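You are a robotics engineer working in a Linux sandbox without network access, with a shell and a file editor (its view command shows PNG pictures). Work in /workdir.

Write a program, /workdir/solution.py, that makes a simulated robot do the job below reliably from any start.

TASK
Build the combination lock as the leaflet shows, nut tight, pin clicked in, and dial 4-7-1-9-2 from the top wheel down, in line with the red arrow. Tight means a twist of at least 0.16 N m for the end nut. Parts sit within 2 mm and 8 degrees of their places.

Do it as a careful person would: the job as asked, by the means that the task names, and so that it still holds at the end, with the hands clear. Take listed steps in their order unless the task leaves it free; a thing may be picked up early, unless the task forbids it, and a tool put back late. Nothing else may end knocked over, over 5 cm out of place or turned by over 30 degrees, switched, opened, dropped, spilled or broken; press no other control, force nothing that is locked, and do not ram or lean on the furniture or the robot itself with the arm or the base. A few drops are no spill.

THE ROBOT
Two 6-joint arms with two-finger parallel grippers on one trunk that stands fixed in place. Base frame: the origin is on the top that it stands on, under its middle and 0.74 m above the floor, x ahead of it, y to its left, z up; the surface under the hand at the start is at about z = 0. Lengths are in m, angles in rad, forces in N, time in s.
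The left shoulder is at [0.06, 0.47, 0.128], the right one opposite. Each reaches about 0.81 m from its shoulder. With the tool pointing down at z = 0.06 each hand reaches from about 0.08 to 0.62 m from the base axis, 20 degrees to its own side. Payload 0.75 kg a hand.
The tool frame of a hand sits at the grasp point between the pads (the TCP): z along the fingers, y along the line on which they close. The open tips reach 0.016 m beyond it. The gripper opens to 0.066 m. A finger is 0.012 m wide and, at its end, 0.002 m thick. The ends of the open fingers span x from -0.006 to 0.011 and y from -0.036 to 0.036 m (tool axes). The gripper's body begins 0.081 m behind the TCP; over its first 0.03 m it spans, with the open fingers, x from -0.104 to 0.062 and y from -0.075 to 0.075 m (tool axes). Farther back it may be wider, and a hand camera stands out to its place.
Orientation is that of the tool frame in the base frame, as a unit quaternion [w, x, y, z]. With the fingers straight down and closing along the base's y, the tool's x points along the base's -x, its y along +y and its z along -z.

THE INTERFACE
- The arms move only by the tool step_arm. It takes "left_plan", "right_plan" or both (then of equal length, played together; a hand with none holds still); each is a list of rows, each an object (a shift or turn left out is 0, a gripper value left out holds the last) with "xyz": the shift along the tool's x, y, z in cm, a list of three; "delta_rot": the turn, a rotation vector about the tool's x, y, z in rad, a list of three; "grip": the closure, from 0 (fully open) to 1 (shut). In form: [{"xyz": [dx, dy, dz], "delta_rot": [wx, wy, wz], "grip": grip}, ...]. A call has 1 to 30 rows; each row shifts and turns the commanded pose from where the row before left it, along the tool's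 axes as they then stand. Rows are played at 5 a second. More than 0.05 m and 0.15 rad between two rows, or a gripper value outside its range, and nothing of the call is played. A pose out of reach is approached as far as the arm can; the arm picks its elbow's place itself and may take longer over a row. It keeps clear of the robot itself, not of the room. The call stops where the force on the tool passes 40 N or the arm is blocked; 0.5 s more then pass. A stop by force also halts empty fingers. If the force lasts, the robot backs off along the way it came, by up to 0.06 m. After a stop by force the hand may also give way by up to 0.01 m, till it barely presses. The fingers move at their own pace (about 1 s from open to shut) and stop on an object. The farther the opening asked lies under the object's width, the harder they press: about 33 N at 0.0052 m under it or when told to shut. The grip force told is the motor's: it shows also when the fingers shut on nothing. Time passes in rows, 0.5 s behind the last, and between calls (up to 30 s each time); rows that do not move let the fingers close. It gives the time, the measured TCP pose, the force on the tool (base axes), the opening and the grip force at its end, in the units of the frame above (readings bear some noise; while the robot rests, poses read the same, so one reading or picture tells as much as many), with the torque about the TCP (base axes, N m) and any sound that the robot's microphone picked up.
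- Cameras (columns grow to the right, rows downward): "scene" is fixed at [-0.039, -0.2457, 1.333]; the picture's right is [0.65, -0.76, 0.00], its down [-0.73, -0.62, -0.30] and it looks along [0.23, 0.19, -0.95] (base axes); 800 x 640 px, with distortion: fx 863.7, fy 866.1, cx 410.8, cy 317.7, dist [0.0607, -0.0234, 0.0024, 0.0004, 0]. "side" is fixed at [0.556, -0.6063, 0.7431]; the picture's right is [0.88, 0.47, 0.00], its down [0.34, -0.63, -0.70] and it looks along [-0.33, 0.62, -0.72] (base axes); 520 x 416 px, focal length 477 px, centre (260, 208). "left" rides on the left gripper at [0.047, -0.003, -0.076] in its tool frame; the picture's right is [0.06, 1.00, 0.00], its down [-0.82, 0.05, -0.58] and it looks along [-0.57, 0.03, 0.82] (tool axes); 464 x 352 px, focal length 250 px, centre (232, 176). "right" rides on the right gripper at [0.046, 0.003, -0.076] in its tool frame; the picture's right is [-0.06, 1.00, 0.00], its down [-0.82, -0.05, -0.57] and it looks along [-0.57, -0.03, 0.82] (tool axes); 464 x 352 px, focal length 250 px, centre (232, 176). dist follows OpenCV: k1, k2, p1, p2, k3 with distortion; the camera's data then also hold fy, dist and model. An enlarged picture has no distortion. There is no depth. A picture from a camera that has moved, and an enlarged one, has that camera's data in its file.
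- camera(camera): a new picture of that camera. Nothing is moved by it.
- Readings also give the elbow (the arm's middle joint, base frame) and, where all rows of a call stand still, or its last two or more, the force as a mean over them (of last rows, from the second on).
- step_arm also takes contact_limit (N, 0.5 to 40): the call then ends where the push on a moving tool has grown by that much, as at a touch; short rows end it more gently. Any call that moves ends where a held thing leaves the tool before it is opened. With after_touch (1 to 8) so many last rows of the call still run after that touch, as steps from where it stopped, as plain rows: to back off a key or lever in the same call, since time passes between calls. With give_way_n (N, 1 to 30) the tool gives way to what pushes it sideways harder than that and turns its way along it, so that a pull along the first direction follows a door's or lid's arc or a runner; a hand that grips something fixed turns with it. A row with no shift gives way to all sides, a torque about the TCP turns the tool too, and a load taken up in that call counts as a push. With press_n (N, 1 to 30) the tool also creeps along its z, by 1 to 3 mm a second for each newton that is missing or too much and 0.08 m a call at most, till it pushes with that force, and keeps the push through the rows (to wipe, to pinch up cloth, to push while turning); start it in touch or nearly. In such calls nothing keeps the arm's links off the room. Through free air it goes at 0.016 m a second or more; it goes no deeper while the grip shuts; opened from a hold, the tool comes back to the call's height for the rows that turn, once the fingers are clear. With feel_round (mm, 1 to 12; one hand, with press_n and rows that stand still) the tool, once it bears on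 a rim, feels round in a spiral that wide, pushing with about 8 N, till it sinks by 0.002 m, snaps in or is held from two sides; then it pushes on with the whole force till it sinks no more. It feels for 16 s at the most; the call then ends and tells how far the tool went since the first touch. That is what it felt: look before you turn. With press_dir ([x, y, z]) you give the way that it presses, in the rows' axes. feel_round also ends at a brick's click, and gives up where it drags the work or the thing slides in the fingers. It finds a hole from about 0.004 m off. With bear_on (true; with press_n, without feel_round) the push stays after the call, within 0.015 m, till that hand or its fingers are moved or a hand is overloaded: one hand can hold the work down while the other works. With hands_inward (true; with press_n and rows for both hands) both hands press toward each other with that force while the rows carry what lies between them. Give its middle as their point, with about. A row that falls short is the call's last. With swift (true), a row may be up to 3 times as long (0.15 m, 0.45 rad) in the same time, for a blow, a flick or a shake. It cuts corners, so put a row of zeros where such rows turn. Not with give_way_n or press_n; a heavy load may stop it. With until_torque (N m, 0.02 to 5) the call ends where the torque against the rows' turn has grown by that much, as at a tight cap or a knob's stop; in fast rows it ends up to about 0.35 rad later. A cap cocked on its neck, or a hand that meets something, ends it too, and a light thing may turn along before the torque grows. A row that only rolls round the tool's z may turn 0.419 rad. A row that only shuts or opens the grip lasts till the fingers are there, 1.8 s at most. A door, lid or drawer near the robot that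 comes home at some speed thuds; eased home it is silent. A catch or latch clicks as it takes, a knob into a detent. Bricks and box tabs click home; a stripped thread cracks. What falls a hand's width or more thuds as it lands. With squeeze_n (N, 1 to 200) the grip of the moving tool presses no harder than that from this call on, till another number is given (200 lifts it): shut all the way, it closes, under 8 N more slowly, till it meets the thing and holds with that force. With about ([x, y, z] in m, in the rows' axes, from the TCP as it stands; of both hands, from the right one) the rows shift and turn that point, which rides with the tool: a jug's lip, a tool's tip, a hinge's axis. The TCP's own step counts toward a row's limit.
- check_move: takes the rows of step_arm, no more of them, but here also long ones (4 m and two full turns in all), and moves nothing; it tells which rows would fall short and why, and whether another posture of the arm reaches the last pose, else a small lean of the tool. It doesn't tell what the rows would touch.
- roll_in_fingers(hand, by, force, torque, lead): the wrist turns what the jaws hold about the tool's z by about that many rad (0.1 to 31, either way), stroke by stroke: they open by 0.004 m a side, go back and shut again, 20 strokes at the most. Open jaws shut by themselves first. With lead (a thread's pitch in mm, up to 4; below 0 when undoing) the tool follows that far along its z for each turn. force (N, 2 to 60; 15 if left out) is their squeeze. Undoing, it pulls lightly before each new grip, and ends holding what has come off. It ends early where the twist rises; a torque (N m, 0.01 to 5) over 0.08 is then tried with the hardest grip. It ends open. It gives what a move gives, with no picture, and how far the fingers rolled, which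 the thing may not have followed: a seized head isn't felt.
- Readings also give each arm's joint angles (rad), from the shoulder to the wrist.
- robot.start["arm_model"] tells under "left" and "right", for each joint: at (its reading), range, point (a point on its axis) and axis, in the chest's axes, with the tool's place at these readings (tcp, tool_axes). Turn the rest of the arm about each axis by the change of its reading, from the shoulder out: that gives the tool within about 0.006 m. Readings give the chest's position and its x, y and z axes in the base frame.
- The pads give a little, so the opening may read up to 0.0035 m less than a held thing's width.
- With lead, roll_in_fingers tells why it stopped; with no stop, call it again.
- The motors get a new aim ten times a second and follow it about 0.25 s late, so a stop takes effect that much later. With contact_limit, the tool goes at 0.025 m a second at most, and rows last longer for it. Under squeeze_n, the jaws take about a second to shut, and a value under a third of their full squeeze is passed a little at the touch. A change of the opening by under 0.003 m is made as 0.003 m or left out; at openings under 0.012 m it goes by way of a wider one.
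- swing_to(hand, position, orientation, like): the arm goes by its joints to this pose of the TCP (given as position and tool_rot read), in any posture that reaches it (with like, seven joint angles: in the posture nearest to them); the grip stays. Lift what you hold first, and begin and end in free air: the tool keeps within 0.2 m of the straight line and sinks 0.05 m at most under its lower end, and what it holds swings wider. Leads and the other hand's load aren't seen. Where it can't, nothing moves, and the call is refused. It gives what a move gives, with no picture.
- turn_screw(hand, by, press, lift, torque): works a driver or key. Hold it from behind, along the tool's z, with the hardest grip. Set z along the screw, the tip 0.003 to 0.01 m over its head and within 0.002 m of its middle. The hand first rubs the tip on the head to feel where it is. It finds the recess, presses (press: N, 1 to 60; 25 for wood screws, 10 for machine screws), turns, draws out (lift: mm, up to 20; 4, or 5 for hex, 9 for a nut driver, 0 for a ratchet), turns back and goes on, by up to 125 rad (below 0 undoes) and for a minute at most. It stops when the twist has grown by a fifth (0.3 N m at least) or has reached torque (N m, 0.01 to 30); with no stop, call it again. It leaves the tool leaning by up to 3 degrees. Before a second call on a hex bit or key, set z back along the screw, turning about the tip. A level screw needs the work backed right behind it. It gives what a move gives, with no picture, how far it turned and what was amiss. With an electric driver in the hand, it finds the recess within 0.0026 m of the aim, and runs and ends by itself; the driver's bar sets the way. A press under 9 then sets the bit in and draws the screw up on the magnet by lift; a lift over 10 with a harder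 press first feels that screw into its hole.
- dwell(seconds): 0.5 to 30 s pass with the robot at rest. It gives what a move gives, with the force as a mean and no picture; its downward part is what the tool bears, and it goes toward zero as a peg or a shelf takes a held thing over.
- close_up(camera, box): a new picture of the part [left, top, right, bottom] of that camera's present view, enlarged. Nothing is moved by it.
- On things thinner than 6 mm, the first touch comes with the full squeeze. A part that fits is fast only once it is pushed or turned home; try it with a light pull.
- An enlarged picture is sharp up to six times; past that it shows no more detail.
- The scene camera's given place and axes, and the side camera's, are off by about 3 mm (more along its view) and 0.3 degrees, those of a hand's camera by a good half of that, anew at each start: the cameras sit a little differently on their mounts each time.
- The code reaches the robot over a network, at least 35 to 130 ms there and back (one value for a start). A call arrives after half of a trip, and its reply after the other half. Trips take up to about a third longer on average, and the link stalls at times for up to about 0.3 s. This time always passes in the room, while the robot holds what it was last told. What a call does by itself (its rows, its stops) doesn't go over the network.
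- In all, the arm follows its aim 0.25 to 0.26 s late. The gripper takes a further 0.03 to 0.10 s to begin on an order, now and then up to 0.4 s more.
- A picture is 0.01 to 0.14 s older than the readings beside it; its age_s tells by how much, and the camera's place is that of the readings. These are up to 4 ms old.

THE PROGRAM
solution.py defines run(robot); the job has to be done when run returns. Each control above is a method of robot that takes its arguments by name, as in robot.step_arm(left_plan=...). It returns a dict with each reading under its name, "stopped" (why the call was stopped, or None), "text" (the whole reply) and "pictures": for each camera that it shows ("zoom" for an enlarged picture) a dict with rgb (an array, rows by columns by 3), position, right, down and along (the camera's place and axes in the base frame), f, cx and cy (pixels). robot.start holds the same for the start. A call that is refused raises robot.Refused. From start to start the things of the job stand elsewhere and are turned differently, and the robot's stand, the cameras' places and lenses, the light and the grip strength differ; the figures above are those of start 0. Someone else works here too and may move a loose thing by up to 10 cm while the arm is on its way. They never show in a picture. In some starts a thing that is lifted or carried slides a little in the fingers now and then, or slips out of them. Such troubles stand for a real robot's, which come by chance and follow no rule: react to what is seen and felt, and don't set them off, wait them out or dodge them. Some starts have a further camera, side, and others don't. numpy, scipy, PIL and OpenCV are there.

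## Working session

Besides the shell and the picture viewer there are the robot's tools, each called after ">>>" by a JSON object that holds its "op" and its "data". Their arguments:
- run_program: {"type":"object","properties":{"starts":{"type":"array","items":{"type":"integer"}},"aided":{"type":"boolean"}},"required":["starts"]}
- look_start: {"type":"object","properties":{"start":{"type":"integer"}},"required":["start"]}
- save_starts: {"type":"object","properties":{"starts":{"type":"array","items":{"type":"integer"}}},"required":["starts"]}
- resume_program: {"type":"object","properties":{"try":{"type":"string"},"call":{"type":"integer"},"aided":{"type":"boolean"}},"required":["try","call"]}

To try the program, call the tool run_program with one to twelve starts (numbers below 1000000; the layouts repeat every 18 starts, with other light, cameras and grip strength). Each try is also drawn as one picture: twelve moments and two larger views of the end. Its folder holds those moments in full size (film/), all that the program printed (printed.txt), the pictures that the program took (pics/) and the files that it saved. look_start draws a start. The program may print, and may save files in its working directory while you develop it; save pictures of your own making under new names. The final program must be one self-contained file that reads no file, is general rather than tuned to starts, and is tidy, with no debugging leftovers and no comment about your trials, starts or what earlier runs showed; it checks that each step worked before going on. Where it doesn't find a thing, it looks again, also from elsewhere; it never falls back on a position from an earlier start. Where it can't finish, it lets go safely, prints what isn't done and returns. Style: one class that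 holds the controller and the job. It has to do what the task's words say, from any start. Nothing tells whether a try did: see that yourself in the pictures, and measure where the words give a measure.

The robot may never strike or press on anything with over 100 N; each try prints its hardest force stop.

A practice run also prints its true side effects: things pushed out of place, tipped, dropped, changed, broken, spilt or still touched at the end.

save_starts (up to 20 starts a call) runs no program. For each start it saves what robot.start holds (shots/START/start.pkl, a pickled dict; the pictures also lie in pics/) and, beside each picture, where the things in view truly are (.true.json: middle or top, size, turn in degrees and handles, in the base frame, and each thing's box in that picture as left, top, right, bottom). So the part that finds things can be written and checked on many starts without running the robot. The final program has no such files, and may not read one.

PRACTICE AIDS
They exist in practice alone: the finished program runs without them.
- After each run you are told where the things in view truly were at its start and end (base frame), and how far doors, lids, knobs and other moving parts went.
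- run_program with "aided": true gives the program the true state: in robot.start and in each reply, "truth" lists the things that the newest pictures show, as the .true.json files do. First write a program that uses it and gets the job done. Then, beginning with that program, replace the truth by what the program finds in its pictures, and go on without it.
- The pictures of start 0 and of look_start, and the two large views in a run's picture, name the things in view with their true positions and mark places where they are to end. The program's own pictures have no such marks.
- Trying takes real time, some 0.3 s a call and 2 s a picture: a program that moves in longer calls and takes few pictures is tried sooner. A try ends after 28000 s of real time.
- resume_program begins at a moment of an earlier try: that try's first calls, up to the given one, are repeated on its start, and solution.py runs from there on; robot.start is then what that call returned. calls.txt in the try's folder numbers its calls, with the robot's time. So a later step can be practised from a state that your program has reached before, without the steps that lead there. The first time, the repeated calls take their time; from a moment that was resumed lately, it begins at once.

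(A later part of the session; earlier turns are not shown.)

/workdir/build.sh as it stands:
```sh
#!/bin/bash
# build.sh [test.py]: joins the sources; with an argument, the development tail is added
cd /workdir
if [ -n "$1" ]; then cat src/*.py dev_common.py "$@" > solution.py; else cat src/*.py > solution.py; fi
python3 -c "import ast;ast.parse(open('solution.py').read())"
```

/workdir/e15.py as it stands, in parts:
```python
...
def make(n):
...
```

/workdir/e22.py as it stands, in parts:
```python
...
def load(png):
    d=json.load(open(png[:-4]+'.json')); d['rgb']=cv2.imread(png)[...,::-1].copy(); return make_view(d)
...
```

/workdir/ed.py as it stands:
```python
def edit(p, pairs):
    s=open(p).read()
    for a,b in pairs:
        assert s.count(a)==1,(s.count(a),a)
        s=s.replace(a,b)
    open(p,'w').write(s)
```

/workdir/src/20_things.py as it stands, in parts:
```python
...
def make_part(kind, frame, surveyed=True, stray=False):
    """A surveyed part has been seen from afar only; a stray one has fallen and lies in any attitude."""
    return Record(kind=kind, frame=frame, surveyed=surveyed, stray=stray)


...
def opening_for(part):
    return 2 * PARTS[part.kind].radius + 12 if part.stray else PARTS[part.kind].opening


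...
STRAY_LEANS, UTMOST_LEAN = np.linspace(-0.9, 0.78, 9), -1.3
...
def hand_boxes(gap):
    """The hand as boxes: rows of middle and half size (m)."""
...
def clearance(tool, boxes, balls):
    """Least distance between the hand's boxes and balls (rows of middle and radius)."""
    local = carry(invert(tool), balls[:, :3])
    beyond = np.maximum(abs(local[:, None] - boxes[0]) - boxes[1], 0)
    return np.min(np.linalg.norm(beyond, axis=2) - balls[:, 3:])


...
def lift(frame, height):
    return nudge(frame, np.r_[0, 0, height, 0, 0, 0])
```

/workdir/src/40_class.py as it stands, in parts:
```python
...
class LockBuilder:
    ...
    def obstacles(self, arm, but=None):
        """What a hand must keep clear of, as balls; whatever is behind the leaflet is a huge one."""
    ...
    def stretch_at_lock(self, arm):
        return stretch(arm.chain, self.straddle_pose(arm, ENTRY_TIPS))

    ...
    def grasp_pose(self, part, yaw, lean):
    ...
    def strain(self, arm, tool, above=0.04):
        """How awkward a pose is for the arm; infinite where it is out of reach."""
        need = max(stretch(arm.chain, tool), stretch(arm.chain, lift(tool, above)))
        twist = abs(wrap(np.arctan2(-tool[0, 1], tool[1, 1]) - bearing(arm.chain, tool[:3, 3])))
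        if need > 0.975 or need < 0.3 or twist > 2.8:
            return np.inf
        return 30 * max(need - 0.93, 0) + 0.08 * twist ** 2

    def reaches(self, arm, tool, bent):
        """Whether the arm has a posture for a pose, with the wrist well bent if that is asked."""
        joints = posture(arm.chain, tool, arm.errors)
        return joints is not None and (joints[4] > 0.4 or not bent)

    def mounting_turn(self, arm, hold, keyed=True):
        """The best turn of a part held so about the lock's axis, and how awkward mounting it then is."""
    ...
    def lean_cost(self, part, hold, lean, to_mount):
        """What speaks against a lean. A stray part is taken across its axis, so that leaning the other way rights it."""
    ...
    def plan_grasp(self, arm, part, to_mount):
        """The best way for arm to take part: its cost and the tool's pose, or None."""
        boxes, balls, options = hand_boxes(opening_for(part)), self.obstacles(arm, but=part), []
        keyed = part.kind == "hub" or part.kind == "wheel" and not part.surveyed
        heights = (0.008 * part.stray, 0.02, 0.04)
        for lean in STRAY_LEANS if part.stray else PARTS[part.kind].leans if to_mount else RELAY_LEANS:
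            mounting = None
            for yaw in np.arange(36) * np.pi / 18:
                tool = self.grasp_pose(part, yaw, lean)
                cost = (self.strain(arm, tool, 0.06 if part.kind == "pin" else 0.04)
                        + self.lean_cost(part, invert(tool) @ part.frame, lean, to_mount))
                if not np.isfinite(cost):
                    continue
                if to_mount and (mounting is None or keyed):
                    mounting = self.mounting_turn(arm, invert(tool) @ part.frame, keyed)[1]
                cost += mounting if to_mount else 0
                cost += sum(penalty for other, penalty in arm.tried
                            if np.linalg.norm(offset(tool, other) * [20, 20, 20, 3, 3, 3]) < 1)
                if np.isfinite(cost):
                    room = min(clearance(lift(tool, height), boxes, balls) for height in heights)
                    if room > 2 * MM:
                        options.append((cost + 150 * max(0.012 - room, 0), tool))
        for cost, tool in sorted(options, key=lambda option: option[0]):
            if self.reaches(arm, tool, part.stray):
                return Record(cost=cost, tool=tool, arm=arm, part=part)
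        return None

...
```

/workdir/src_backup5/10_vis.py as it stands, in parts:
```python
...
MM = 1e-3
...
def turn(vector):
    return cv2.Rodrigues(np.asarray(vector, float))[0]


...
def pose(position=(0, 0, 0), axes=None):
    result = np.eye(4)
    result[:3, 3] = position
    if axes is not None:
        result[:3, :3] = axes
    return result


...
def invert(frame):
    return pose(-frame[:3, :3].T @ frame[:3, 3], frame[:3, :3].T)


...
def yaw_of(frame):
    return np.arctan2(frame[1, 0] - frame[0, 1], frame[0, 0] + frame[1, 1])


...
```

```bash
cd /workdir && sed -n 800,1146p src/40_class.py
```

```text
        angle, _ = self.mounting_turn(arm, arm.held.frame)
        over = arm.lock @ upright([0, 0, (SPINDLE_TOP + 12) * MM], angle) @ invert(arm.held.frame)
        beside = nudge(over, np.r_[0.04 * unit((arm.chain.shoulder - arm.lock[:3, 3]) * [1, 1, 0]), 0, 0, 0])
        if not self.travel(arm, beside):
            return None
        for _ in range(3):
            if self.miss(arm, beside)[2] > 2.5 * MM:
                self.steer(arm, beside)
        self.steer(arm, over, 0.01)
        return angle if self.pass_rim(arm, angle, SPINDLE_TOP, depth) else None

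    def thread_on(self, arm):
        """Puts the held ring on the spindle and carries it down to its seat; tells whether it let go of it there."""
        kind, seat = STACK[self.count], SEATS[self.count]
        angle = self.enter(arm, 7)
        if angle is None or kind != "collar" and not self.pass_rim(arm, angle, FLATS_TOP if kind == "hub" else seat + 9, 7):
            return False
        here = self.tool(arm)
        goal = lift(here, seat * MM - (here @ arm.held.frame)[2, 3])
        for twist in (0, 0.02, -0.02, 0):
            if self.lower(arm, goal, 0.008) < 3 * MM:
                break
            self.rise(arm, 4 * MM)
            goal = self.aim_at_lock(arm, angle + twist, seat)
            if goal is None:
                return False
        self.let_go(arm, 0.0)
        self.back_out(arm)
        return True

    def grip_nut(self, arm):
        """Shuts the fingers round the spindle; tells whether it is the nut that they have."""
        self.grip(arm, 0)
        return -3.5 < arm.gap - PARTS["nut"].width < 0.7

    def ease_round(self, arm, angle):
        """Rolls clockwise by angle in short steps; tells whether it went without the twist rising."""
        torques, count = [0.11], int(angle / 0.18) + 1
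        for _ in range(count):
            if not self.roll(arm, angle / count, 0.06) or arm.torque > np.median(torques) + 0.12:
                return False
            torques.append(arm.torque)
        return True

    def run_nut(self, arm, angle, gently=False):
        """Turns the nut clockwise by angle, stroke by stroke; tells whether it ran freely."""
        self.straddle(arm)
        start, end = self.roll_room(arm, NUT_TIPS[0])[::int(np.sign(angle))]
        left, free, limit = angle / (end - start), True, 0.13 if angle > 0 else 0.4
        for _ in range(int(left) + 5):
            if left > 0.02 and free and self.surround(arm, start, *NUT_TIPS):
                if self.grip_nut(arm):
                    stroke = min(left, 1) * (end - start)
                    free = self.ease_round(arm, stroke) if gently else self.roll(arm, stroke, 0.3, until_torque=limit)
                    left -= 1
                self.grip(arm, PARTS["nut"].opening)
        return free

    def tighten(self, arm):
        """Twists the seated nut in small steps, well past tight; gives the torque that it bore beyond the wrist's own."""
        self.straddle(arm)
        if not self.surround(arm, -0.4, *NUT_TIPS, PAD_X):
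            return 0.0
        idle, torques = [], [0.0] * 5
        for _ in range(7):
            self.roll(arm, 0.02)
            idle.append(arm.torque)
        if self.grip_nut(arm):
            while len(torques) < 28 and np.mean(torques[-3:]) < TIGHT_AIM and self.roll(arm, 0.015):
                torques.append(arm.torque - np.mean(idle[2:]))
        self.grip(arm, PARTS["nut"].opening)
        return max(np.mean(torques[-3:]), np.convolve(torques, np.ones(5) / 5).max())

    def screw_on(self, arm):
        """Starts the held nut on the thread, runs it down, slowly at last, and tightens it; tells whether it is tight."""
        height = self.on_axis(arm, arm.held.frame, SPINDLE_TOP - 2.5)
        if height is not None:
            self.lower(arm, lift(self.tool(arm), -4 * MM))
        elif self.enter(arm, 5.5) is None:
            return False
        brisk = 2 * np.pi * ((THREAD_TOP - 0.4 if height is None else height - 1) - SEATS[self.count]) / THREAD_PITCH
        start = self.twist(arm)
        if brisk > 6 and np.linalg.norm(arm.held.frame[:2, 3]) < 2.5 * MM:
            self.roll_to(arm, self.roll_room(arm, NUT_TIPS[0])[1], 0.1, until_torque=0.13)
        brisk -= self.twist(arm) - start
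        self.let_go(arm, 0.0)
        free, borne = brisk < 0.5 or self.run_nut(arm, brisk), []
        for _ in range(10):
            free = free and self.run_nut(arm, 4.5, gently=True)
            if not self.seated(self.sight_mounted(arm)):
                if not free:
                    self.run_nut(arm, -np.pi)
                return False
            if not free:
                borne.append(self.tighten(arm))
                if max(borne) > TIGHT * (1.35 if len(borne) < 3 else 1.15):
                    return True
            free = True
        return False

    def press_home(self, arm, floor):
        """Pushes down harder and harder till the pin clicks or the tips near floor (mm); tells whether it clicked."""
        goal, sag = self.tool(arm), arm.sag
        for _ in range(25):
            clicked = "snap" in arm.heard or "click" in arm.heard
            if clicked or arm.force[2] > 34 or (self.tool(arm) @ FINGERTIPS)[2, 3] < floor * MM:
                break
            self.steer(arm, lift(goal, -self.miss(arm, goal)[2] - 4 * MM), 0.004)
        for share in (0.5, 0.5, 0):
            arm.sag = sag + share * (arm.sag - sag)
            self.steer(arm, lift(goal, -self.miss(arm, goal)[2]))
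        return clicked

    def push_in(self, arm):
        """Sets the held pin into the spindle and pushes it home, if need be with the palm; tells whether it clicked."""
        if self.on_axis(arm, arm.held.frame, SPINDLE_TOP - 8) is None:
            arm.heard = ""
            if self.enter(arm, 9) is None:
                return False
        here = self.tool(arm)
        goal = lift(here, SEATS[-1] * MM - (here @ arm.held.frame)[2, 3])
        self.lower(arm, goal, 0.006)
        self.settle(arm, goal, 1.5 * MM, 2)
        clicked = self.holds(arm) and self.press_home(arm, SPINDLE_TOP + 3)
        deep = self.holds(arm) and self.miss(arm, goal)[2] > -8 * MM
        self.grip(arm, WIDE)
        arm.held = None
        if deep and not clicked:
            self.straddle(arm)
            if self.surround(arm, 0.0, 66, 76):
                self.lower(arm, self.straddle_pose(arm, SEATS[1]), 0.006)
                clicked = self.press_home(arm, SEATS[1])
        self.rise(arm, 0.025)
        return clicked

    def mount(self, arm):
        """Brings the held part to its place; tells whether it is seen there."""
        kind = STACK[self.count]
        for _ in range(3):
            done = self.holds(arm) and {"nut": self.screw_on, "pin": self.push_in}.get(kind, self.thread_on)(arm)
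            if self.holds(arm):
                if kind != "pin":
                    return False
                continue
            if arm.held is not None:
                self.let_go(arm, 0.0)
                self.back_out(arm)
            height = self.sight_mounted(arm)
            if self.seated(height) and (done if kind in ("nut", "pin") else kind != "wheel" or self.runs_free(arm)):
                return True
            if height is not None:
                arm = self.arm_for_lock()
                self.retake(arm, height)
            if arm.held is None or kind not in ("nut", "pin"):
                return False
        return False

    def empty_hands(self):
        for arm in self.arms:
            if self.holds(arm) and (arm.held.kind != "nut" or self.on_axis(arm, arm.held.frame, SPINDLE_TOP - 3) is None):
                self.back_out(arm)
                self.lay_down(arm)
            if arm.held is not None:
                self.let_go(arm, 0.0)

    def add_part(self):
        """Gets the next part to its place; after a setback it looks afresh at where everything is."""
        kind = STACK[self.count]
        for arm in self.arms:
            arm.tried = []
        for _ in range(10):
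            arm = self.fetch(kind) if any(part.kind == kind for part in self.loose) else self.arm_for_lock()
            if arm is not None and self.mount(arm):
                return
            self.empty_hands()
            self.survey()
        raise RuntimeError("the %s does not get to its place" % kind)

    # ------------------------------------------------------------ dialling

    def read_wheels(self, arm, wheels, views):
        """The counterclockwise turns that wheels still need, from that many views at least; None where in doubt."""
        scores, turns = [], [None]
        for yaw, lean in ((-0.2, -0.4), (-0.8, -0.4), (0.4, -0.4), (-0.5, -0.25), (-1.2, -0.4), (0.1, -0.6)):
            if self.visit_lock(arm, yaw, lean, 0.035, 0.145):
                view = self.look(arm, carry(arm.lock, [0, 0, 0.07]), 0.048)
                lock = self.sight_lock(arm, view, more=1)
                lock = arm.lock if lock is None else lock
                if self.count == len(STACK):
                    lock = fit_shape([view], stack_shape, lock, STACK_PLAY, widths=(8, 6, 4, 3, 2, 2)).frame
                scores.append([wheel_scores(view, lock @ upright([0, 0, SEATS[2 * wheel + 1] * MM], DIALLED[wheel]))
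                               for wheel in wheels])
                turns = [best_turn(wheel) for wheel in zip(*scores)]
            if len(scores) >= views and None not in turns:
                return -np.array(turns)
        return None

    def runs_free(self, arm):
        """Whether the wheel just put on can be dialled from where it stands."""
        wheel = self.count // 2
        turns = self.read_wheels(arm, [wheel], 1)
        return turns is None or abs(turns[0]) < 0.1 or abs(DIALLED[wheel] - turns[0] - FREE_RUNNING[wheel]) < 0.24

    def turn_wheel(self, arm, wheel, angle, ease):
        """Turns a wheel clockwise by angle; with ease it lifts it a little, which frees a wheel that binds."""
        seat = SEATS[2 * wheel + 1]
        self.straddle(arm)
        angle = np.clip(angle, -1, 1)
        twist, tips = -angle / 2, (seat - 1.5, seat + 2.5)
        if wheel == 0:  # the palm meets the pin before the tips are all the way down
            self.surround(arm, twist, seat + 10, seat + 22)
            lowest = seat + 2 + self.lower(arm, self.straddle_pose(arm, seat + 2, twist), 0.005) / MM
            tips = (lowest - 3, lowest + 0.9)
        if self.surround(arm, twist, *tips):
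            self.grip(arm, 0)
            end, level = self.twist(arm) + angle, self.tool(arm)[2, 3]
            for _ in range(5 * ease):
                if self.tool(arm)[2, 3] < level + 0.6 * MM:
                    self.play(arm, [lift(arm.aim, 1.5 * MM)])
            self.roll_to(arm, end, 0.06, until_torque=0.15)
            self.grip(arm, WIDE)

    def dial(self):
        """Sets the wheels from the top one down and reads them; a wheel that its neighbour took along is set again."""
        arm, tries = self.arm_for_lock(), np.zeros(len(CODE), int)
        for _ in range(20):
            turns = self.read_wheels(arm, range(len(CODE)), 2)
            if turns is None:
                raise RuntimeError("the wheels cannot be read")
            limits = np.interp(tries, [0, 4], [DIAL_AIM, DIAL_LIMIT])
            if abs(turns[0]) > limits[0]:  # the pads hold the two lowest wheels together
                turns[1] -= turns[0]
            wrong = np.flatnonzero(abs(turns) > limits)
            if not len(wrong):
                return
            for wheel in wrong[:1] if tries.any() else wrong[::-1]:
                self.turn_wheel(arm, wheel, -turns[wheel] + 0.02 * np.sign(turns[wheel]), tries[wheel] > 1)
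                tries[wheel] += 1
        raise RuntimeError("the wheels do not get to the code")

    # ------------------------------------------------------------ finding things

    def tiles(self, camera, count):
        """A fixed camera's whole picture, and count by count enlarged ones that cover it."""
        whole, share = make_view(self.robot.camera(camera=camera)["pictures"][camera]), 4 / (3 * count)
        corners = [whole.size * [a, b] for a in np.linspace(0, 1 - share, count) for b in np.linspace(0, 1 - share, count)]
        boxes = [np.r_[corner, corner + share * whole.size].round().tolist() for corner in corners]
        return whole, [make_view(self.robot.close_up(camera=camera, box=box)["pictures"]["zoom"]) for box in boxes]

    def outlooks(self):
        """Pictures of the table: by the fixed cameras, with the arms parked in two ways, then by the hands.

        Each is a whole view, closer views, and those closer views as they were at first, if there are any."""
        for swing, camera, count in ((0.45, "scene", 4), (0.45, "side", 3), (1.1, "scene", 4)):
            if camera in self.robot.start["pictures"]:
                for arm in self.arms:
                    self.park(arm, swing)
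                whole, views = self.tiles(camera, count)
                earlier = self.first_views.setdefault((swing, camera), views)
                yield whole, views, None if earlier is views else earlier
        for arm in self.arms if self.lock is not None else []:
            spots = [np.array([x, y * np.sign(arm.chain.shoulder[1]), 0])
                     for x in np.arange(0.08, 0.5, 0.12) for y in np.arange(0.02, 0.45, 0.12)]
            for spot in sorted(spots, key=lambda spot: np.linalg.norm(spot - self.lock[:3, 3])):
                if any(part.kind == STACK[self.count] for part in self.loose):
                    return
                heading = bearing(arm.chain, spot)
                self.make_room(arm)
                if self.travel(arm, tool_pose(spot + [-0.02 * np.cos(heading), -0.02 * np.sin(heading), 0.18], heading, -0.1)):
                    view = self.look(arm, spot, 0.09)
                    yield view, [view], None

    def is_clear(self, spot, margin=0.012):
        """Whether nothing that is known stands at a spot of the table."""
        taken = [(self.lock, 0.028 + margin), (self.stand, 0.023 + margin)] + [(part.frame, 0.022) for part in self.loose]
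        if self.leaflet is not None:
            ahead, aside, _ = carry(invert(self.leaflet), spot)
            if ahead > 0 and abs(aside) < 0.21:
                return False
        return all(frame is None or np.linalg.norm(spot[:2] - frame[:2, 3]) > room for frame, room in taken)

    def seek_stray(self, views, earlier):
        """Looks for a fallen part of the next kind if one is missing."""
        kind = STACK[self.count]
        if sum(part.kind == kind for part in self.loose) < STACK[self.count:].count(kind):
            for view, arm in itertools.product(views, self.arms):
                joints = [arm.read[:3, 3], carry(arm.read, arm.chain.wrist), arm.elbow, arm.chain.shoulder]
                hide(view, [joint + side * axis for joint in joints for axis in np.eye(3) for side in (-0.12, 0.12)])
            frame = find_stray(views, earlier, kind, lambda spot: self.is_clear(spot, 0))
            self.loose += [] if frame is None else [make_part(kind, frame, stray=True)]

    def survey(self):
        """Finds the lock, the leaflet and the parts still to be mounted; while one is missing it looks on."""
        self.loose = []
        for whole, views, earlier in self.outlooks():
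            table = table_colour(whole)
            for view in views:
                view.table = table
            if self.lock is None:
                self.lock = self.arms[0].lock = self.arms[1].lock = find_lock(views)
                if self.lock is None:
                    continue
            if self.leaflet is None:
                self.leaflet = find_leaflet(whole, views)
            for view in views:
                hide(view, carry(self.lock, np.vstack([circle(19, 20), circle(19, self.lock_top())])[:, :3]))
            missing = list(STACK[self.count:])
            for part in self.loose:
                missing.remove(part.kind)
            stand = find_stand(views) if "pin" in missing else None
            if stand is not None:
                self.stand = stand
                self.loose.append(make_part("pin", lift(stand, PIN_REST * MM)))
            self.loose += find_rings(views, missing, self.is_clear)
            if earlier is not None:
                self.seek_stray(views, earlier)
            if len(self.loose) == len(STACK) - self.count and self.leaflet is not None:
                return
        if self.lock is None:
            raise RuntimeError("the lock is nowhere to be seen")

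    # ------------------------------------------------------------ the job

    def work(self):
        try:
            self.survey()
            for arm in self.arms:
                self.sight_fingers(arm)
            while self.count < len(STACK):
                self.add_part()
                self.count += 1
            self.dial()
        except (RuntimeError, self.robot.Refused) as trouble:
            print("Not done: %s; left to do: %s." % (trouble, ", ".join(STACK[self.count:] + ["dialling"])))
        self.withdraw()

    def withdraw(self):
        try:
            self.empty_hands()
            for arm in self.arms:
                self.park(arm)
        except (RuntimeError, self.robot.Refused) as trouble:
            print("The hands are not parked: %s." % trouble)


def run(robot):
    LockBuilder(robot).work()
```

```bash
cd /workdir && cat e26.py; echo ------; cat x6.py; echo ------; cat case.py; ls runs/042*; tail -40 runs/042_start200/log.txt | cut -c1-200
```

```text
from e15 import *
import sys
def one(n):
    rng=np.random.default_rng(n); job=make(n); out=[]
    job.count=12
    for k in range(6):
        while True:
            p=job.lock[:3,3]+(job.stand[:3,3]-job.lock[:3,3])*rng.uniform(0,1)+np.r_[rng.normal(0,.04,2),0.009]
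            if np.linalg.norm(p-job.lock[:3,3])>.075 and np.linalg.norm(p-job.stand[:3,3])>.06: break
        R=turn([0,0,rng.uniform(-np.pi,np.pi)])@turn([0,np.pi/2,0]); part=make_part('pin',pose(p-R@[0,0,.06],R),True,True); job.loose=[part]
        f=lambda p:'-' if p is None else '%s%.1f'%(p.arm.name[0],p.cost)
        out.append(f(job.best_grasp('pin',True))+'/'+f(job.best_grasp('pin',False)))
    return '%d '%n+' '.join(out)
if __name__=='__main__':
    with mp.Pool(2) as p: print('\n'.join(p.map(one,range(18))))
------
# development only: resumes with a fallen part on the table and rights it
import glob, json
def load_png(png):
    d = json.load(open(png[:-4] + ".json")); d["rgb"] = cv2.imread(png)[..., ::-1].copy(); return make_view(d)
def first_tiles(run):
    fs = sorted(glob.glob("/workdir/runs/%s/pics/*.png" % run), key=lambda f: int(os.path.basename(f).split("_")[0]))
    i = [i for i, f in enumerate(fs) if f.endswith("_scene.png") and not os.path.basename(f).startswith("000") and all("zoom" in g for g in fs[i + 1:i + 17])][0]
    return [load_png(f) for f in fs[i + 1:i + 17]]
def odd(job):
    things = job.robot.camera(camera="scene").get("truth", [])
    s = " ".join("%s %s tilt %s;" % (t["name"], t["centre"], t["tilt"]) for t in things if t["name"] in KINDS
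                 and np.linalg.norm(np.array(t["centre"][:2]) - job.lock[:2, 3]) > 0.014 and (t["tilt"] > 5 or t["foot_top_z"][0] > 0.007))
    log("ODD", s); print(NOW.calls, "ODD", s)
    return [np.array(t["centre"]) for t in things if KINDS.get(t["name"]) == STACK[job.count] and t["tilt"] > 5]
def _stray(job, r, arm, part, reach):
    v = FITS[-1][0]; NOW.n += 1
    cv2.imwrite("d%03d_c%03d_stray.jpg" % (NOW.n, NOW.calls), draw(v, [(PARTS[part.kind].shape, part.frame)]))
    return "d%03d waist %s axis %s tilt %.0f sup %s" % (NOW.n, waist(part.kind, part.frame) * 1e3, part.frame[:3, 2], np.degrees(np.arccos(part.frame[2, 2])), np.array([f[2].support for f in FITS]))
trace("sight_stray", _stray, True)
def resume(robot, run, state, step=1):
    job = load_state(robot, glob.glob("/workdir/runs/%s/state_%02d_*.pkl" % (run, state))[0]); job.count += step
    if not hasattr(job, "first_views"): job.first_views = {(0.45, "scene"): first_tiles(run)}
    job.robot.start = {"pictures": {c: 1 for c in ("scene", "side") if glob.glob("/workdir/runs/%s/pics/*_%s.png" % (run, c))}}
    reply = job.robot.dwell(seconds=0.5)
    for arm in job.arms: job.note(arm, reply)
    for p in job.loose: p.stray = getattr(p, "stray", False)
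    return job
def which(robot):
    def when(c):
        n = int(glob.glob("/workdir/runs/%s/state_%02d_*.pkl" % c[:2])[0].split("_c")[-1][:-4])
        return [float(l.split()[1]) for l in open("/workdir/runs/%s/calls.txt" % c[0]) if l.split()[0] == str(n)][0]
    return min(CASES, key=lambda c: abs(when(c) - robot.start["time"]))
def run(robot):
    job = resume(robot, *which(robot))
    try:
        for _ in range(6):
            job.survey(); bad = odd(job)
            strays = [p for p in job.loose if p.stray or any(np.linalg.norm(p.frame[:2, 3] - b[:2]) < 0.02 for b in bad)]
            if not strays: break
            if STACK[job.count] == "pin":
                job.add_part(); print("pin done"); job.count += 1; break
            plans = [p for p in (job.plan_grasp(a, strays[0], False) for a in job.arms) if p is not None]
            log("STRAY", waist(strays[0].kind, strays[0].frame), strays[0].frame[:3, 2], [(p.arm.name, p.cost) for p in plans])
            plan = min(plans, key=lambda p: p.cost)
            job.make_room(plan.arm)
            print("pass", job.pick(plan.arm, plan.part, False) and job.lay_down(plan.arm))
            job.empty_hands()
        job.withdraw()
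    except Exception: log(traceback.format_exc()); print(traceback.format_exc()[-600:])
------
CASES=[("032_start206",7),("032_start200",12,0)]
calls.txt
film
film.png
log.txt
pics
printed.txt
solution.py
survey_c1013.jpg
survey_c1030.jpg
survey_c1047.jpg
survey_c1064.jpg
survey_c1081.jpg
survey_c1098.jpg
survey_c1115.jpg
survey_c944.jpg
survey_c962.jpg
survey_c979.jpg
survey_c996.jpg
tiles_c1013_scene.pkl
tiles_c1030_scene.pkl
tiles_c1047_scene.pkl
tiles_c1064_scene.pkl
tiles_c1081_scene.pkl
tiles_c1098_scene.pkl
tiles_c1115_scene.pkl
tiles_c944_scene.pkl
tiles_c962_scene.pkl
tiles_c979_scene.pkl
tiles_c996_scene.pkl
 998.3 c1064    best_grasp -> None 
 998.3 c1064    best_grasp -> None 
 998.3 c1064   empty_hands
 998.3 c1064   survey
 998.3 c1064    park left 0.4500
 998.3 c1064    park right 0.4500
 998.3 c1081    tiles -> (namespace(rgb=array([[[141, 137, 122],
        [140, 137, 1 scene
 998.3 c1081   survey -> None lock [219.1 16.0 0.0] leaflet [392.2 32.7 0.0] pin[177.5 -175.5 11.7]
 998.3 c1081   fetch pin
 998.3 c1081    best_grasp -> None 
 998.3 c1081    best_grasp -> None 
 998.3 c1081   empty_hands
 998.3 c1081   survey
 998.3 c1081    park left 0.4500
 998.3 c1081    park right 0.4500
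 998.3 c1098    tiles -> (namespace(rgb=array([[[142, 139, 123],
        [142, 139, 1 scene
 998.3 c1098   survey -> None lock [219.1 16.0 0.0] leaflet [392.2 32.7 0.0] pin[177.5 -175.4 11.6]
 998.3 c1098   fetch pin
 998.3 c1098    best_grasp -> None 
 998.3 c1098    best_grasp -> None 
 998.3 c1098   empty_hands
 998.3 c1098   survey
 998.3 c1098    park left 0.4500
 998.3 c1098    park right 0.4500
 998.3 c1115    tiles -> (namespace(rgb=array([[[140, 137, 122],
        [140, 137, 1 scene
 998.3 c1115   survey -> None lock [219.1 16.0 0.0] leaflet [392.2 32.7 0.0] pin[177.3 -175.6 12.2]
 998.3 c1115  Traceback (most recent call last):
  File "solution.py", line 2149, in run
    job.add_part(); print("pin done"); job.count += 1; break
    ~~~~~~~~~~~~^^
  File "solution.py", line 2017, in g
    try: r = f(self, *a, **k)
             ~^^^^^^^^^^^^^^^
  File "solution.py", line 1789, in add_part
    raise RuntimeError("the %s does not get to its place" % kind)
RuntimeError: the pin does not get to its place
```

```bash
cd /workdir && cat t9.py t9_run.py dev_common.py x5.py e20.py
```

```text
def _true(job):
    return " ".join("%s@%.0f/%s" % (t["name"].split()[-1], t["foot_top_z"][0] * 1e3, t["yaw"]) for t in sorted(NOW.truth, key=lambda t: t["centre"][2])
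                    if t["name"] in KINDS and np.linalg.norm(np.array(t["centre"][:2]) - job.lock[:2, 3]) < 0.03)
def _stock(job, r):
    for k, t in enumerate(NOW.tiles[-1:]): cv2.imwrite("survey_c%03d.jpg" % NOW.calls, t.rgb[..., ::-1])
    return "lock %s leaflet %s %s" % (short(job.lock), short(job.leaflet), " ".join("%s%s" % (p.kind, short(p.frame)) for p in job.loose))
NOW.tiles = []
def _tiles(job, r, camera, n):
    NOW.tiles = [r[0]]
    if NOW.calls > 60: pickle.dump([(v.rgb, v.frame, v.focal, v.centre, v.dist) for v in [r[0]] + r[1]], open("tiles_c%03d_%s.pkl" % (NOW.calls, camera), "wb"))
    return camera
trace("tiles", _tiles, True)
trace("roll", lambda s, r, arm, a, *x, **k: "%.2f twist %.3f torque %.3f F %s gap %.1f %s" % (a, s.twist(arm), arm.torque, arm.force, arm.gap, short(s.tool(arm))), True)
trace("sight_mounted", lambda s, r, arm: "%s TRUE %s" % (snap("seat"), _true(s)))
trace("read_wheels", lambda s, r, *a: "NEED %s %s" % (None if r is None else np.degrees(r).round(), snap("dial")))
trace("survey", _stock); trace("roll_room", None, True)
trace("add_part", lambda s, r: (save_state(s), "DONE %d %s real %.0f" % (s.count, STACK[s.count], time.time() - NOW.t0))[1])
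for _n in ("mount", "enter", "retake", "run_nut", "ease_round", "runs_free", "tighten", "screw_on", "push_in", "turn_wheel", "empty_hands", "surround", "dial", "press_home", "hover"): trace(_n)
def run(robot):
    job = LockBuilder(Spy(robot))
    try: job.work()
    except Exception: log(traceback.format_exc()); print(traceback.format_exc())
    log("real time", time.time() - NOW.t0)


# ================================================================ development only
import pickle, time, sys, os, traceback
np.set_printoptions(precision=2, suppress=True, linewidth=220)
LOG = open("log.txt", "w")
U6 = np.array([1e3] * 3 + [57.3] * 3)
DEPTH = [0]
NOW = Record(t=0, calls=0, truth=[], t0=time.time(), n=0, reply=None)
def log(*a):
    print("%6.1f c%03d" % (NOW.t, NOW.calls), " " * DEPTH[0], *a, file=LOG, flush=True)
class Spy:
    def __init__(s, robot):
        s.robot = robot; s.start = robot.start; s.Refused = robot.Refused
        NOW.truth = robot.start.get("truth", [])
    def __getattr__(s, name):
        f = getattr(s.robot, name)
        def call(**kw):
            r = f(**kw); NOW.calls += 1; NOW.t = r.get("time", NOW.t)
            if r.get("truth"): NOW.truth = r["truth"]
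            if name not in ("close_up", "camera", "check_move"):
                NOW.reply = r
                odd = {k: v for k, v in r.items() if v is not None and not any(k.startswith(p) for p in ("left_", "right_", "chest", "time", "text", "pictures", "truth", "stops so far")) and "joints allow" not in k}
                if odd: log("   !!", name, odd)
            if name == "check_move" and "every row" not in r["text"]: log("   check_move:", r["text"][:200])
            return r
        return call
def draw(view, items, scale=1.5):
    im = (255 * (view.rgb[..., ::-1] / 255.) ** 0.65).astype(np.uint8); im = cv2.resize(im, None, fx=scale, fy=scale, interpolation=cv2.INTER_CUBIC)
    m = cv2.resize(view.free, im.shape[1::-1], interpolation=0); im[(m == 0) & (cv2.dilate(m, np.ones((3, 3))) > 0)] = (255, 128, 0)
    for k, (shape, frame) in enumerate(items):
        for p in outline(view, shape, frame)[1]:
            cv2.circle(im, tuple(np.round(np.clip(((p + .5) * scale - .5) * 16, -1e6, 1e6)).astype(int).tolist()), 16, [(0, 0, 255), (0, 255, 0), (255, 0, 255)][k % 3], -1, cv2.LINE_AA, 4)
    return im
_fit = fit_shape
FITS = []; KEEP = False; NOW.kind = None
def fit_shape(views, shape, start, *a, **k):
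    f = _fit(views, shape, start, *a, **k)
    FITS.append((views[0], shape, f)); del FITS[:-8]
    return f
def snap(tag):
    if not FITS: return
    v, s, f = FITS[-1]; NOW.n += 1
    cv2.imwrite("d%03d_c%03d_%s.jpg" % (NOW.n, NOW.calls, tag), draw(v, [(s, f.frame)]))
    if KEEP: pickle.dump((v.rgb, v.frame, v.focal, v.centre, np.packbits(v.free), f.frame, getattr(v, "tool", None), getattr(s, "tag", None), NOW.kind), open("d%03d_%s.pkl" % (NOW.n, tag), "wb"))
    return "sup " + " ".join("%.2f/%d" % (x[2].support, x[2].count) for x in FITS if x[0] is v) + " d%03d" % NOW.n
def short(x):
    if isinstance(x, np.ndarray) and x.shape == (4, 4): return "[%.1f %.1f %.1f]" % tuple(x[:3, 3] * 1e3)
    if isinstance(x, Record): return getattr(x, "name", None) or getattr(x, "kind", None) or ("cost %.2f" % x.cost if hasattr(x, "cost") else "rec")
    if isinstance(x, (float, np.floating)): return "%.4f" % x
    return str(x)[:60]
def trace(name, after=None, quiet=False):
    f = getattr(LockBuilder, name, None)
    if f is None: return
    def g(self, *a, **k):
        if not quiet: log(name, *[short(x) for x in a], *["%s=%s" % (n, short(x)) for n, x in k.items()])
        DEPTH[0] += 1; NOW.kind = self.count
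        try: r = f(self, *a, **k)
        finally: DEPTH[0] -= 1
        extra = after(self, r, *a, **k) if after else ""
        if quiet or r is not None or extra: log(name, "->", short(r), extra)
        return r
    setattr(LockBuilder, name, g)
def _steer(self, r, arm, goal, *a, **k):
    t = self.tool(arm); m = self.miss(arm, goal)
    return "z %.1f miss %s sag %s F %s gap %.1f" % (t[2, 3] * 1e3, (m * U6).round(1), (arm.sag * 1e3).round().astype(int), arm.force, arm.gap)
trace("steer", _steer, True); trace("travel", _steer, True)
trace("grip", lambda s, r, arm, o: "gap %.1f z %.1f" % (arm.gap, s.tool(arm)[2, 3] * 1e3), True)
def _res(s, arm): return "res %s" % (s.explain(arm, arm.sightings[-1])[0] * U6).round(2) if arm.sightings else ""
trace("sight_lock", lambda s, r, arm, v, *a, **k: "%s %s %s" % (snap("lock"), _res(s, arm), "" if r is None else "local %s" % (offset(r, arm.lock) * U6).round(2)), True)
trace("sight_part", lambda s, r, arm, p: "%s %s %s yaw %.1f" % (snap("part"), _res(s, arm), short(p.frame), np.degrees(yaw_of(p.frame))), True)
trace("sight_fingers", lambda s, r, arm: "%s %s" % (snap("fingers"), arm.errors[12:] * 1e3), True)
trace("sight_held", lambda s, r, arm, *a: "%s held %s gap %.1f" % (snap("held"), (offset(arm.held.frame @ pose(axes=DOWN), np.eye(4))[:3] * 1e3).round(2), arm.gap) + " axis %s yaw %.1f" % (np.degrees(arm.held.frame[:2, 2]).round(1), np.degrees(np.arctan2(arm.held.frame[1, 0], arm.held.frame[0, 0]))), True)
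trace("best_grasp", lambda s, r, *a: "" if r is None else "%s %s lean %.2f" % (r.arm.name, short(r.part.frame), np.arccos(-r.tool[2, 2])), True); trace("free_spot", None, True)
for _n in ("pick", "thread_on", "learn_lock", "lower", "settle", "let_go", "pass_rim", "fetch", "lay_down", "park"): trace(_n)
KINDS = {"wheel hub": "hub", "number wheel": "wheel", "thrust collar": "collar", "end nut": "nut", "locking pin": "pin"}
def truth_survey(job):
    things = {(t["name"], tuple(t["centre"])): t for t in job.robot.start["truth"] if "combination" in t["name"]}
    for cam in ("scene", "side"):
        try: r = job.robot.camera(camera=cam)
        except Exception: continue
        for t in r["truth"]: things[t["name"], tuple(t["centre"])] = t
    job.loose = []; pickle.dump(list(things.values()), open("truth%03d.pkl" % NOW.calls, "wb"))
    for t in things.values():
        c, yaw = np.array(t["centre"]), np.radians(t["yaw"] + 90)
        if t["name"] == "combination lock body" and job.lock is None: job.lock = upright([c[0] + 0.0017, c[1], 0], yaw)
    for t in things.values():
        c, yaw = np.array(t["centre"]), np.radians(t["yaw"] + 90)
        if t["name"] == "pin stand": job.stand = upright([c[0], c[1], 0], yaw)
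        elif "leaflet" in t["name"]: job.leaflet = upright([c[0], c[1], 0], yaw) @ pose([-0.0965, 0, 0])
        elif t["name"] in KINDS and np.linalg.norm(c[:2] - job.lock[:2, 3]) > 0.01:
            job.loose.append(Record(kind=KINDS[t["name"]], frame=upright([c[0], c[1], t["foot_top_z"][0]], yaw), surveyed=True))
def near_lock(job):
    for t in NOW.truth:
        if np.linalg.norm(np.array(t["centre"][:2]) - job.lock[:2, 3]) < 0.04:
            log("   TRUE", t["name"], t["centre"], t["yaw"], t["tilt"], t["foot_top_z"])

def save_state(job):
    state = {k: v for k, v in job.__dict__.items() if k != "robot"}
    pickle.dump(state, open("state_%02d_c%d.pkl" % (job.count, NOW.calls), "wb")); log("STATE saved", job.count, NOW.calls)
def load_state(robot, path):
    job = LockBuilder.__new__(LockBuilder); job.__dict__.update(pickle.load(open(path, "rb"))); job.robot = Spy(robot)
    NOW.calls = int(path.split("_c")[-1][:-4])
    return job
def save_tiles(job):
    for name in ("scene", "side"):
        if name in job.robot.start["pictures"]:
            h, w = np.asarray(job.robot.start["pictures"][name]["rgb"]).shape[:2]
            tiles = [job.robot.camera(camera=name)["pictures"][name]]
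            for i in range(4 if name == "scene" else 0):
                for j in range(4):
                    tiles.append(job.robot.close_up(camera=name, box=[round(i * w * 2 / 9), round(j * h * 2 / 9), round(i * w * 2 / 9 + w / 3), round(j * h * 2 / 9 + h / 3)])["pictures"]["zoom"])
            pickle.dump((tiles, [(a.chain, a.joints) for a in job.arms]), open("tiles_%s.pkl" % name, "wb"))
def show(job, arm, tag, z=.105, extent=.04):
    v = job.look(arm, carry(arm.lock, [0, 0, z]), extent); NOW.n += 1
    cv2.imwrite("d%03d_c%03d_%s.jpg" % (NOW.n, NOW.calls, tag), draw(v, [(lock_shape(job.count), arm.lock)])); tops()
    pickle.dump((v.rgb, v.frame, v.focal, v.centre, np.packbits(v.free), arm.lock, v.tool, None, job.count), open("d%03d_%s.pkl" % (NOW.n, tag), "wb"))
    pickle.dump(NOW.truth, open("d%03d_%s.truth" % (NOW.n, tag), "wb"))
    return v
def tops():
    log("   TRUE", *["%s %s %s %s;" % (t["name"][-4:], t["centre"], t["yaw"], t["tilt"]) for t in NOW.truth if t["name"] in ("end nut", "combination lock body", "locking pin")])
LEADS = []
_play = LockBuilder.play
def play(self, arm, frames, *a, **k):
    ok = _play(self, arm, frames, *a, **k)
    if ok:
        q = inverse(arm.chain, arm.aim @ invert(invert(forward(arm.chain, arm.joints)[0]) @ arm.read), arm.joints)
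        if q is not None: LEADS.append(np.r_[arm.joints, q - arm.joints, forward(arm.chain, arm.joints)[1].T @ np.r_[arm.force, NOW.reply[arm.name + "_wrist_torque"]]])
        if len(LEADS) % 10 == 0: np.save("leads.npy", LEADS)
    return ok
LockBuilder.play = play
# development only: the fingers are opened during some carries, to test the recovery
RNG = Record(g=None); NOW.inject = False; DONE = set(); SHARE = 0.45; WHICH = ("hub", "wheel", "collar", "nut")
_play2 = LockBuilder.play
def play2(self, arm, frames, opening=None, **o):
    if NOW.inject and self.holds(arm) and len(frames) > 4:
        NOW.inject = False
        k = int(RNG.g.integers(1, min(len(frames), 28) - 1))
        log("INJECT", arm.held.kind, "row", k, "of", len(frames))
        frames = frames[:k + 2]
        rows = plan_rows(arm.aim, frames); rows[k]["grip"] = 1 - (arm.gap + 14) / 66
        self.note(arm, self.robot.step_arm(**{arm.name + "_plan": rows}))
        arm.aim = frames[-1]; arm.parked = None
        self.note(arm, self.robot.step_arm(**{arm.name + "_plan": [{"grip": 1}]}))
        log("INJECT at", short(self.tool(arm)))
        return False
    return _play2(self, arm, frames, opening, **o)
LockBuilder.play = play2
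_enter = LockBuilder.enter
def enter2(self, arm, depth):
    if self.count not in DONE and STACK[self.count] in WHICH:
        DONE.add(self.count); NOW.inject = RNG.g.random() < SHARE
    return _enter(self, arm, depth)
LockBuilder.enter = enter2
_survey = LockBuilder.survey
def survey2(self):
    try: _survey(self)
    finally:
        things = self.robot.camera(camera="scene").get("truth", [])
        log("ODD", *["%s %s tilt %s z %s;" % (t["name"], t["centre"], t["tilt"], t["foot_top_z"]) for t in things if t["name"] in KINDS
                     and np.linalg.norm(np.array(t["centre"][:2]) - self.lock[:2, 3]) > 0.008 and (t["tilt"] > 5 or t["foot_top_z"][0] > 0.007)])
LockBuilder.survey = survey2
_add = LockBuilder.add_part
def add2(job):
    global WHICH, SHARE
    if STACK[job.count] == "pin":
        WHICH, SHARE = ("pin",), 1
        arm = job.fetch("pin"); job.enter(arm, 9); job.let_go(arm, 0.0)
        for a in job.arms: job.park(a)
        save_state(job); save_tiles(job)
        log("PIN", [t for t in job.robot.camera(camera="scene")["truth"] if "pin" in t["name"]])
        raise RuntimeError("end of test")
    _add(job)
LockBuilder.add_part = add2
def run(robot):
    RNG.g = np.random.default_rng(int(abs(robot.start["left_position"][0]) * 1e4 + abs(robot.start["left_contact_force"][0]) * 10))
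    job = LockBuilder(Spy(robot))
    try: job.work()
    except Exception: log(traceback.format_exc()); print(traceback.format_exc()[-300:])
from e15 import *
import time,sys
def one(n):
    rng=np.random.default_rng(n); job=make(n); out=[]
    if job.lock is None or job.leaflet is None: return f'{n} incomplete'
    def drive(arm,path,opening=None,**k):
        arm.joints=path[-1]; arm.read=arm.aim=forward(arm.chain,arm.joints)[0]; arm.parked=None
        if opening is not None: arm.gap=opening
        return True
    job.drive=drive
    job.play=lambda arm,frames,opening=None,**k: drive(arm,[arm.joints],opening)
    for a in job.arms: a.knows_lock=True; a.sightings=[0]*5
    true={id(p):rng.uniform(-np.pi,np.pi) for p in job.loose}
    def sight_part(arm,part):
        if part.surveyed and part.kind=='wheel': part.frame=upright(part.frame[:3,3],true[id(part)])
        part.surveyed=False; return True
    job.sight_part=sight_part; job.sight_held=lambda arm:True
    def take(arm,part):
        kind,frame=part.kind,part.frame
        arm.gap=PARTS[kind].width; arm.held=Record(kind=kind,stray=part.stray,frame=invert(job.tool(arm))@frame,origin=frame); return True
    job.take=take; job.pass_rim=lambda *a:True
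    ld=job.lay_down
    def lay(arm): out.append('(relay)'); return ld(arm)
    job.lay_down=lay
    try:
        for a in job.arms: job.park(a)
        while job.count<13:
            kind=STACK[job.count]
            for a in job.arms: a.tried=[]
            if not any(p.kind==kind for p in job.loose): out.append('missing '+kind); job.count+=1; continue
            arm=job.fetch(kind)
            if arm is None: out.append('FETCHFAIL '+kind); break
            cost=job.mounting_turn(arm,arm.held.frame)[1]
            if job.enter(arm,7) is None: out.append('ENTERFAIL '+kind); break
            if kind=='wheel': out.append('%s%.1f'%(arm.name[0],cost))
            job.let_go(arm,0.03); 
            if kind=='wheel' and not job.visit_lock(arm,-0.2,-0.4,0.035,0.145): out.append('VISITFAIL')
            job.count+=1
        for a in job.arms: job.park(a)
    except RuntimeError as e: out.append('ERR %s at %d'%(e,job.count))
    return '%d %s'%(n,' '.join(out))
if __name__=='__main__':
    with mp.Pool(2) as p:
        for s in p.imap(one,range(18)): print(s,flush=True)
```

```bash
cd /workdir && cat e15.py | head -50; ls runs/032_start200/state_12*; grep -E "ODD" runs/042_start200/log.txt | head -2
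cat > e27.py <<'E'
from e15 import *
import glob,pickle
job=make(200%18)
st=pickle.load(open(glob.glob('runs/032_start200/state_12_*')[0],'rb'))
job.__dict__.update(st); job.count=12
print(job.stand[:3,3],np.degrees(yaw_of(job.stand)),job.lock[:3,3])
R=turn([0,0,-0.06])@turn([0,np.pi/2+0.03,0]); part=make_part('pin',pose([.1775,-.1755,.0117],R),True,True); job.loose=[part]
for arm in job.arms:
  print(arm.name,job.stretch_at_lock(arm))
  arm.tried=[]
  boxes, balls = hand_boxes(opening_for(part)), job.obstacles(arm, but=part)
  for to_mount in (True,False):
    for lean in STRAY_LEANS:
        for yaw in np.arange(36)*np.pi/18:
            tool=job.grasp_pose(part,yaw,lean)
            lc=job.lean_cost(part,invert(tool)@part.frame,lean,to_mount)
            if np.isfinite(lc):
                print(to_mount,'%.2f %.0f lc %.2f strain %.2f room %.1f'%(lean,np.degrees(yaw),lc,job.strain(arm,tool,.06),1e3*min(clearance(lift(tool,h),boxes,balls) for h in (.008,.02,.04))),job.reaches(arm,tool,True), job.mounting_turn(arm,invert(tool)@part.frame) if to_mount else '')
E
python3 e27.py
```

```text
import glob,pickle,json,multiprocessing as mp
exec(''.join(open(f).read() for f in sorted(glob.glob('/workdir/src/*.py'))))
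KINDS = {"wheel hub": "hub", "number wheel": "wheel", "thrust collar": "collar", "end nut": "nut", "locking pin": "pin"}
def things(n):
    T={}
    for f in glob.glob(f'shots/{n}/pics/*.true.json'):
        d=json.load(open(f))
        for t in (d if isinstance(d,list) else d.get('things',d)): T[t['name'],tuple(t['centre'])]=t
    return list(T.values())
def make(n):
    job=LockBuilder(Record(start=pickle.load(open(f'shots/{n}/start.pkl','rb'))))
    job.allowed=lambda *a:True
    for t in things(n):
        c,yaw=np.array(t['centre']),np.radians(t['yaw']+90)
        if t['name']=='combination lock body': job.lock=upright([c[0]+.0017,c[1],0],yaw)
        elif t['name']=='pin stand': job.stand=upright([c[0],c[1],0],yaw)
        elif 'leaflet' in t['name']: job.leaflet=upright([c[0],c[1],0],yaw)@pose([-.0965,0,0])
        elif t['name'] in KINDS: job.loose.append(make_part(KINDS[t['name']],upright([c[0],c[1],t['foot_top_z'][0]],yaw)))
    for a in job.arms: a.lock=job.lock
    return job
def one(n):
    job=make(n)
    if job.lock is None: return f'{n} no lock'
    s=f'{n:2d} lock {job.lock[:2,3].round(2)} '
    job.loose=[p for p in job.loose if p.kind in('nut','pin')];job.count=11
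    f=lambda p:'None' if p is None else '%s %.2f lean %.2f'%(p.arm.name[0],p.cost,np.arccos(-p.tool[2,2]))
    s+='nut '+f(job.best_grasp('nut',True))+' / '+f(job.best_grasp('nut',False));job.count=12
    s+=' pin '+f(job.best_grasp('pin',True))+str([p.frame[:2,3].round(2) for p in job.loose if p.kind=='pin']);job.count=13
    arm=min(job.arms,key=lambda a:stretch(a.chain,job.straddle_pose(a,128)))
    s+=' %s stretch %.3f room %s'%(arm.name[0],stretch(arm.chain,job.straddle_pose(arm,128)),np.round(job.roll_room(arm,46),1))
    s+=' q6 %s'%[None if q is None else round(q[5],2) for q in [posture(arm.chain,job.straddle_pose(arm,108,t)) for t in (-2.5,0,2.5)]]
    return s
if __name__=='__main__':
    with mp.Pool(2) as p: print('\n'.join(p.map(one,range(18))).replace('np.float64','').replace('array',''))
runs/032_start200/state_12_c926.pkl
 998.3 c945  ODD locking pin [0.217, -0.178, 0.009] tilt 90;
[ 0.2283706  -0.23885978  0.        ] 173.43897176530118 [0.21910552 0.01599564 0.        ]
left 0.8692056678312751
True -0.90 180 lc 1.30 strain inf room 0.8 False (np.float64(3.4033920413889427), np.float64(1.001727944723879))
True 0.78 0 lc 1.28 strain inf room -4.7 False (np.float64(5.235987755982989), np.float64(0.004757018043609198))
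False -0.90 0 lc 1.63 strain inf room -8.8 False 
False -0.90 180 lc 1.57 strain inf room 0.8 False 
False -0.69 0 lc 0.99 strain inf room -6.1 False 
False -0.69 180 lc 0.91 strain inf room 0.8 False 
False -0.48 0 lc 0.49 strain inf room -2.2 False 
False -0.48 180 lc 0.43 strain inf room 0.6 False 
False -0.27 0 lc 0.16 strain inf room -0.9 False 
False -0.27 180 lc 0.13 strain inf room 0.1 False 
False -0.06 0 lc 0.01 strain inf room -0.6 False 
False -0.06 180 lc 0.00 strain inf room -0.4 False 
False 0.15 0 lc 0.04 strain inf room -0.2 False 
False 0.15 180 lc 0.05 strain inf room -1.1 False 
False 0.36 0 lc 0.24 strain inf room 0.3 False 
False 0.36 180 lc 0.28 strain inf room -1.7 False 
False 0.57 0 lc 0.62 strain inf room 0.8 False 
False 0.57 180 lc 0.68 strain inf room -4.1 False 
False 0.78 0 lc 1.17 strain inf room -4.7 False 
False 0.78 180 lc 1.22 strain inf room -7.4 False 
right 0.9168108726202936
True -0.90 180 lc 1.30 strain 0.36 room 0.8 True (np.float64(2.8797932657906435), np.float64(1.4224482396541225))
True 0.78 0 lc 1.28 strain 0.08 room -4.7 True (np.float64(1.0471975511965976), np.float64(0.004478853263674236))
False -0.90 0 lc 1.63 strain 0.09 room -8.8 True 
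False -0.90 180 lc 1.57 strain 0.36 room 0.8 True 
False -0.69 0 lc 0.99 strain 0.09 room -6.1 True 
False -0.69 180 lc 0.91 strain 0.36 room 0.8 True 
False -0.48 0 lc 0.49 strain 0.09 room -2.2 True 
False -0.48 180 lc 0.43 strain 0.36 room 0.6 True 
False -0.27 0 lc 0.16 strain 0.08 room -0.9 True 
False -0.27 180 lc 0.13 strain 0.36 room 0.1 True 
False -0.06 0 lc 0.01 strain 0.08 room -0.6 True 
False -0.06 180 lc 0.00 strain 0.36 room -0.4 True 
False 0.15 0 lc 0.04 strain 0.08 room -0.2 True 
False 0.15 180 lc 0.05 strain 0.36 room -1.1 True 
False 0.36 0 lc 0.24 strain 0.08 room 0.3 True 
False 0.36 180 lc 0.28 strain 0.35 room -1.7 True 
False 0.57 0 lc 0.62 strain 0.08 room 0.8 True 
False 0.57 180 lc 0.68 strain 0.35 room -4.1 True 
False 0.78 0 lc 1.17 strain 0.08 room -4.7 True 
False 0.78 180 lc 1.22 strain 0.35 room -7.4 True 
```

```bash
cd /workdir && cat ed.py && python3 - <<'E'
from ed import edit
edit('src/40_class.py',[("                    if room > 2 * MM:\n","                    if room > (-3 if part.stray else 2) * MM:\n")])
E
echo 'CASES=[("032_start206",7),("032_start200",12,0),("032_start202",5),("032_start205",7),("032_start204",4)]' > case.py; ./build.sh t9.py x6.py case.py; for c in 032_start206:582 032_start200:926 032_start202:586 032_start205:711 032_start204:527; do grep -E "^ *${c#*:} " runs/${c%:*}/calls.txt | cut -c1-60; done
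```

```text
def edit(p, pairs):
    s=open(p).read()
    for a,b in pairs:
        assert s.count(a)==1,(s.count(a),a)
        s=s.replace(a,b)
    open(p,'w').write(s)
582 510.1 s close_up
926 996.8 s step_arm
586 502.6 s close_up
711 586.2 s close_up
527 482.5 s close_up
```

>>> {"op": "resume_program", "data": {"try": "032_start200", "call": 926, "aided": true}}

```text
start 200: the program ran to its end; ended at 1131 s after 124 calls; force stops 0; side effects: none; picture: runs/043_start200/film.png
truly, at the start (base frame, m): wheel hub middle [0.34, 0.255, 0.006], turned 135.0 degrees; number wheel middle [0.076, -0.019, 0.004], turned 88.0 degrees; wheel hub middle [0.217, 0.322, 0.006], turned -115.0 degrees; number wheel middle [0.234, -0.134, 0.004], turned 169.0 degrees; wheel hub middle [0.106, 0.062, 0.006], turned -58.0 degrees; number wheel middle [0.289, -0.313, 0.004], turned 42.0 degrees; wheel hub middle [0.249, 0.164, 0.006], turned 172.0 degrees; number wheel middle [0.147, -0.253, 0.004], turned -117.0 degrees; wheel hub middle [0.335, 0.175, 0.006], turned -23.0 degrees; number wheel middle [0.328, 0.013, 0.004], turned 14.0 degrees; thrust collar middle [-0.02, 0.283, 0.004], turned -121.0 degrees; end nut middle [0.017, 0.145, 0.005], turned -21.0 degrees; locking pin middle [0.229, -0.235, 0.044], turned -96.0 degrees; combination lock leaflet middle [0.488, 0.038, 0.133], turned -89.0 degrees; combination lock body middle [0.218, 0.02, 0.063], turned -90.0 degrees; pin stand middle [0.229, -0.235, 0.017], turned -96.0 degrees
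truly, at the end (base frame, m): number wheel middle [0.22, 0.021, 0.092], turned 119.0 degrees; number wheel middle [0.22, 0.021, 0.048], turned -155.0 degrees; number wheel middle [0.22, 0.02, 0.07], turned -122.0 degrees; number wheel middle [0.22, 0.02, 0.081], turned 30.0 degrees; number wheel middle [0.22, 0.021, 0.059], turned -51.0 degrees; thrust collar middle [0.22, 0.02, 0.101], turned -71.0 degrees; end nut middle [0.219, 0.02, 0.11], turned -97.0 degrees; locking pin middle [0.219, 0.02, 0.105], turned -175.0 degrees; pin stand middle [0.227, -0.239, 0.017], turned -98.0 degrees
945 ODD locking pin [0.217, -0.178, 0.009] tilt 90;
pin done
```

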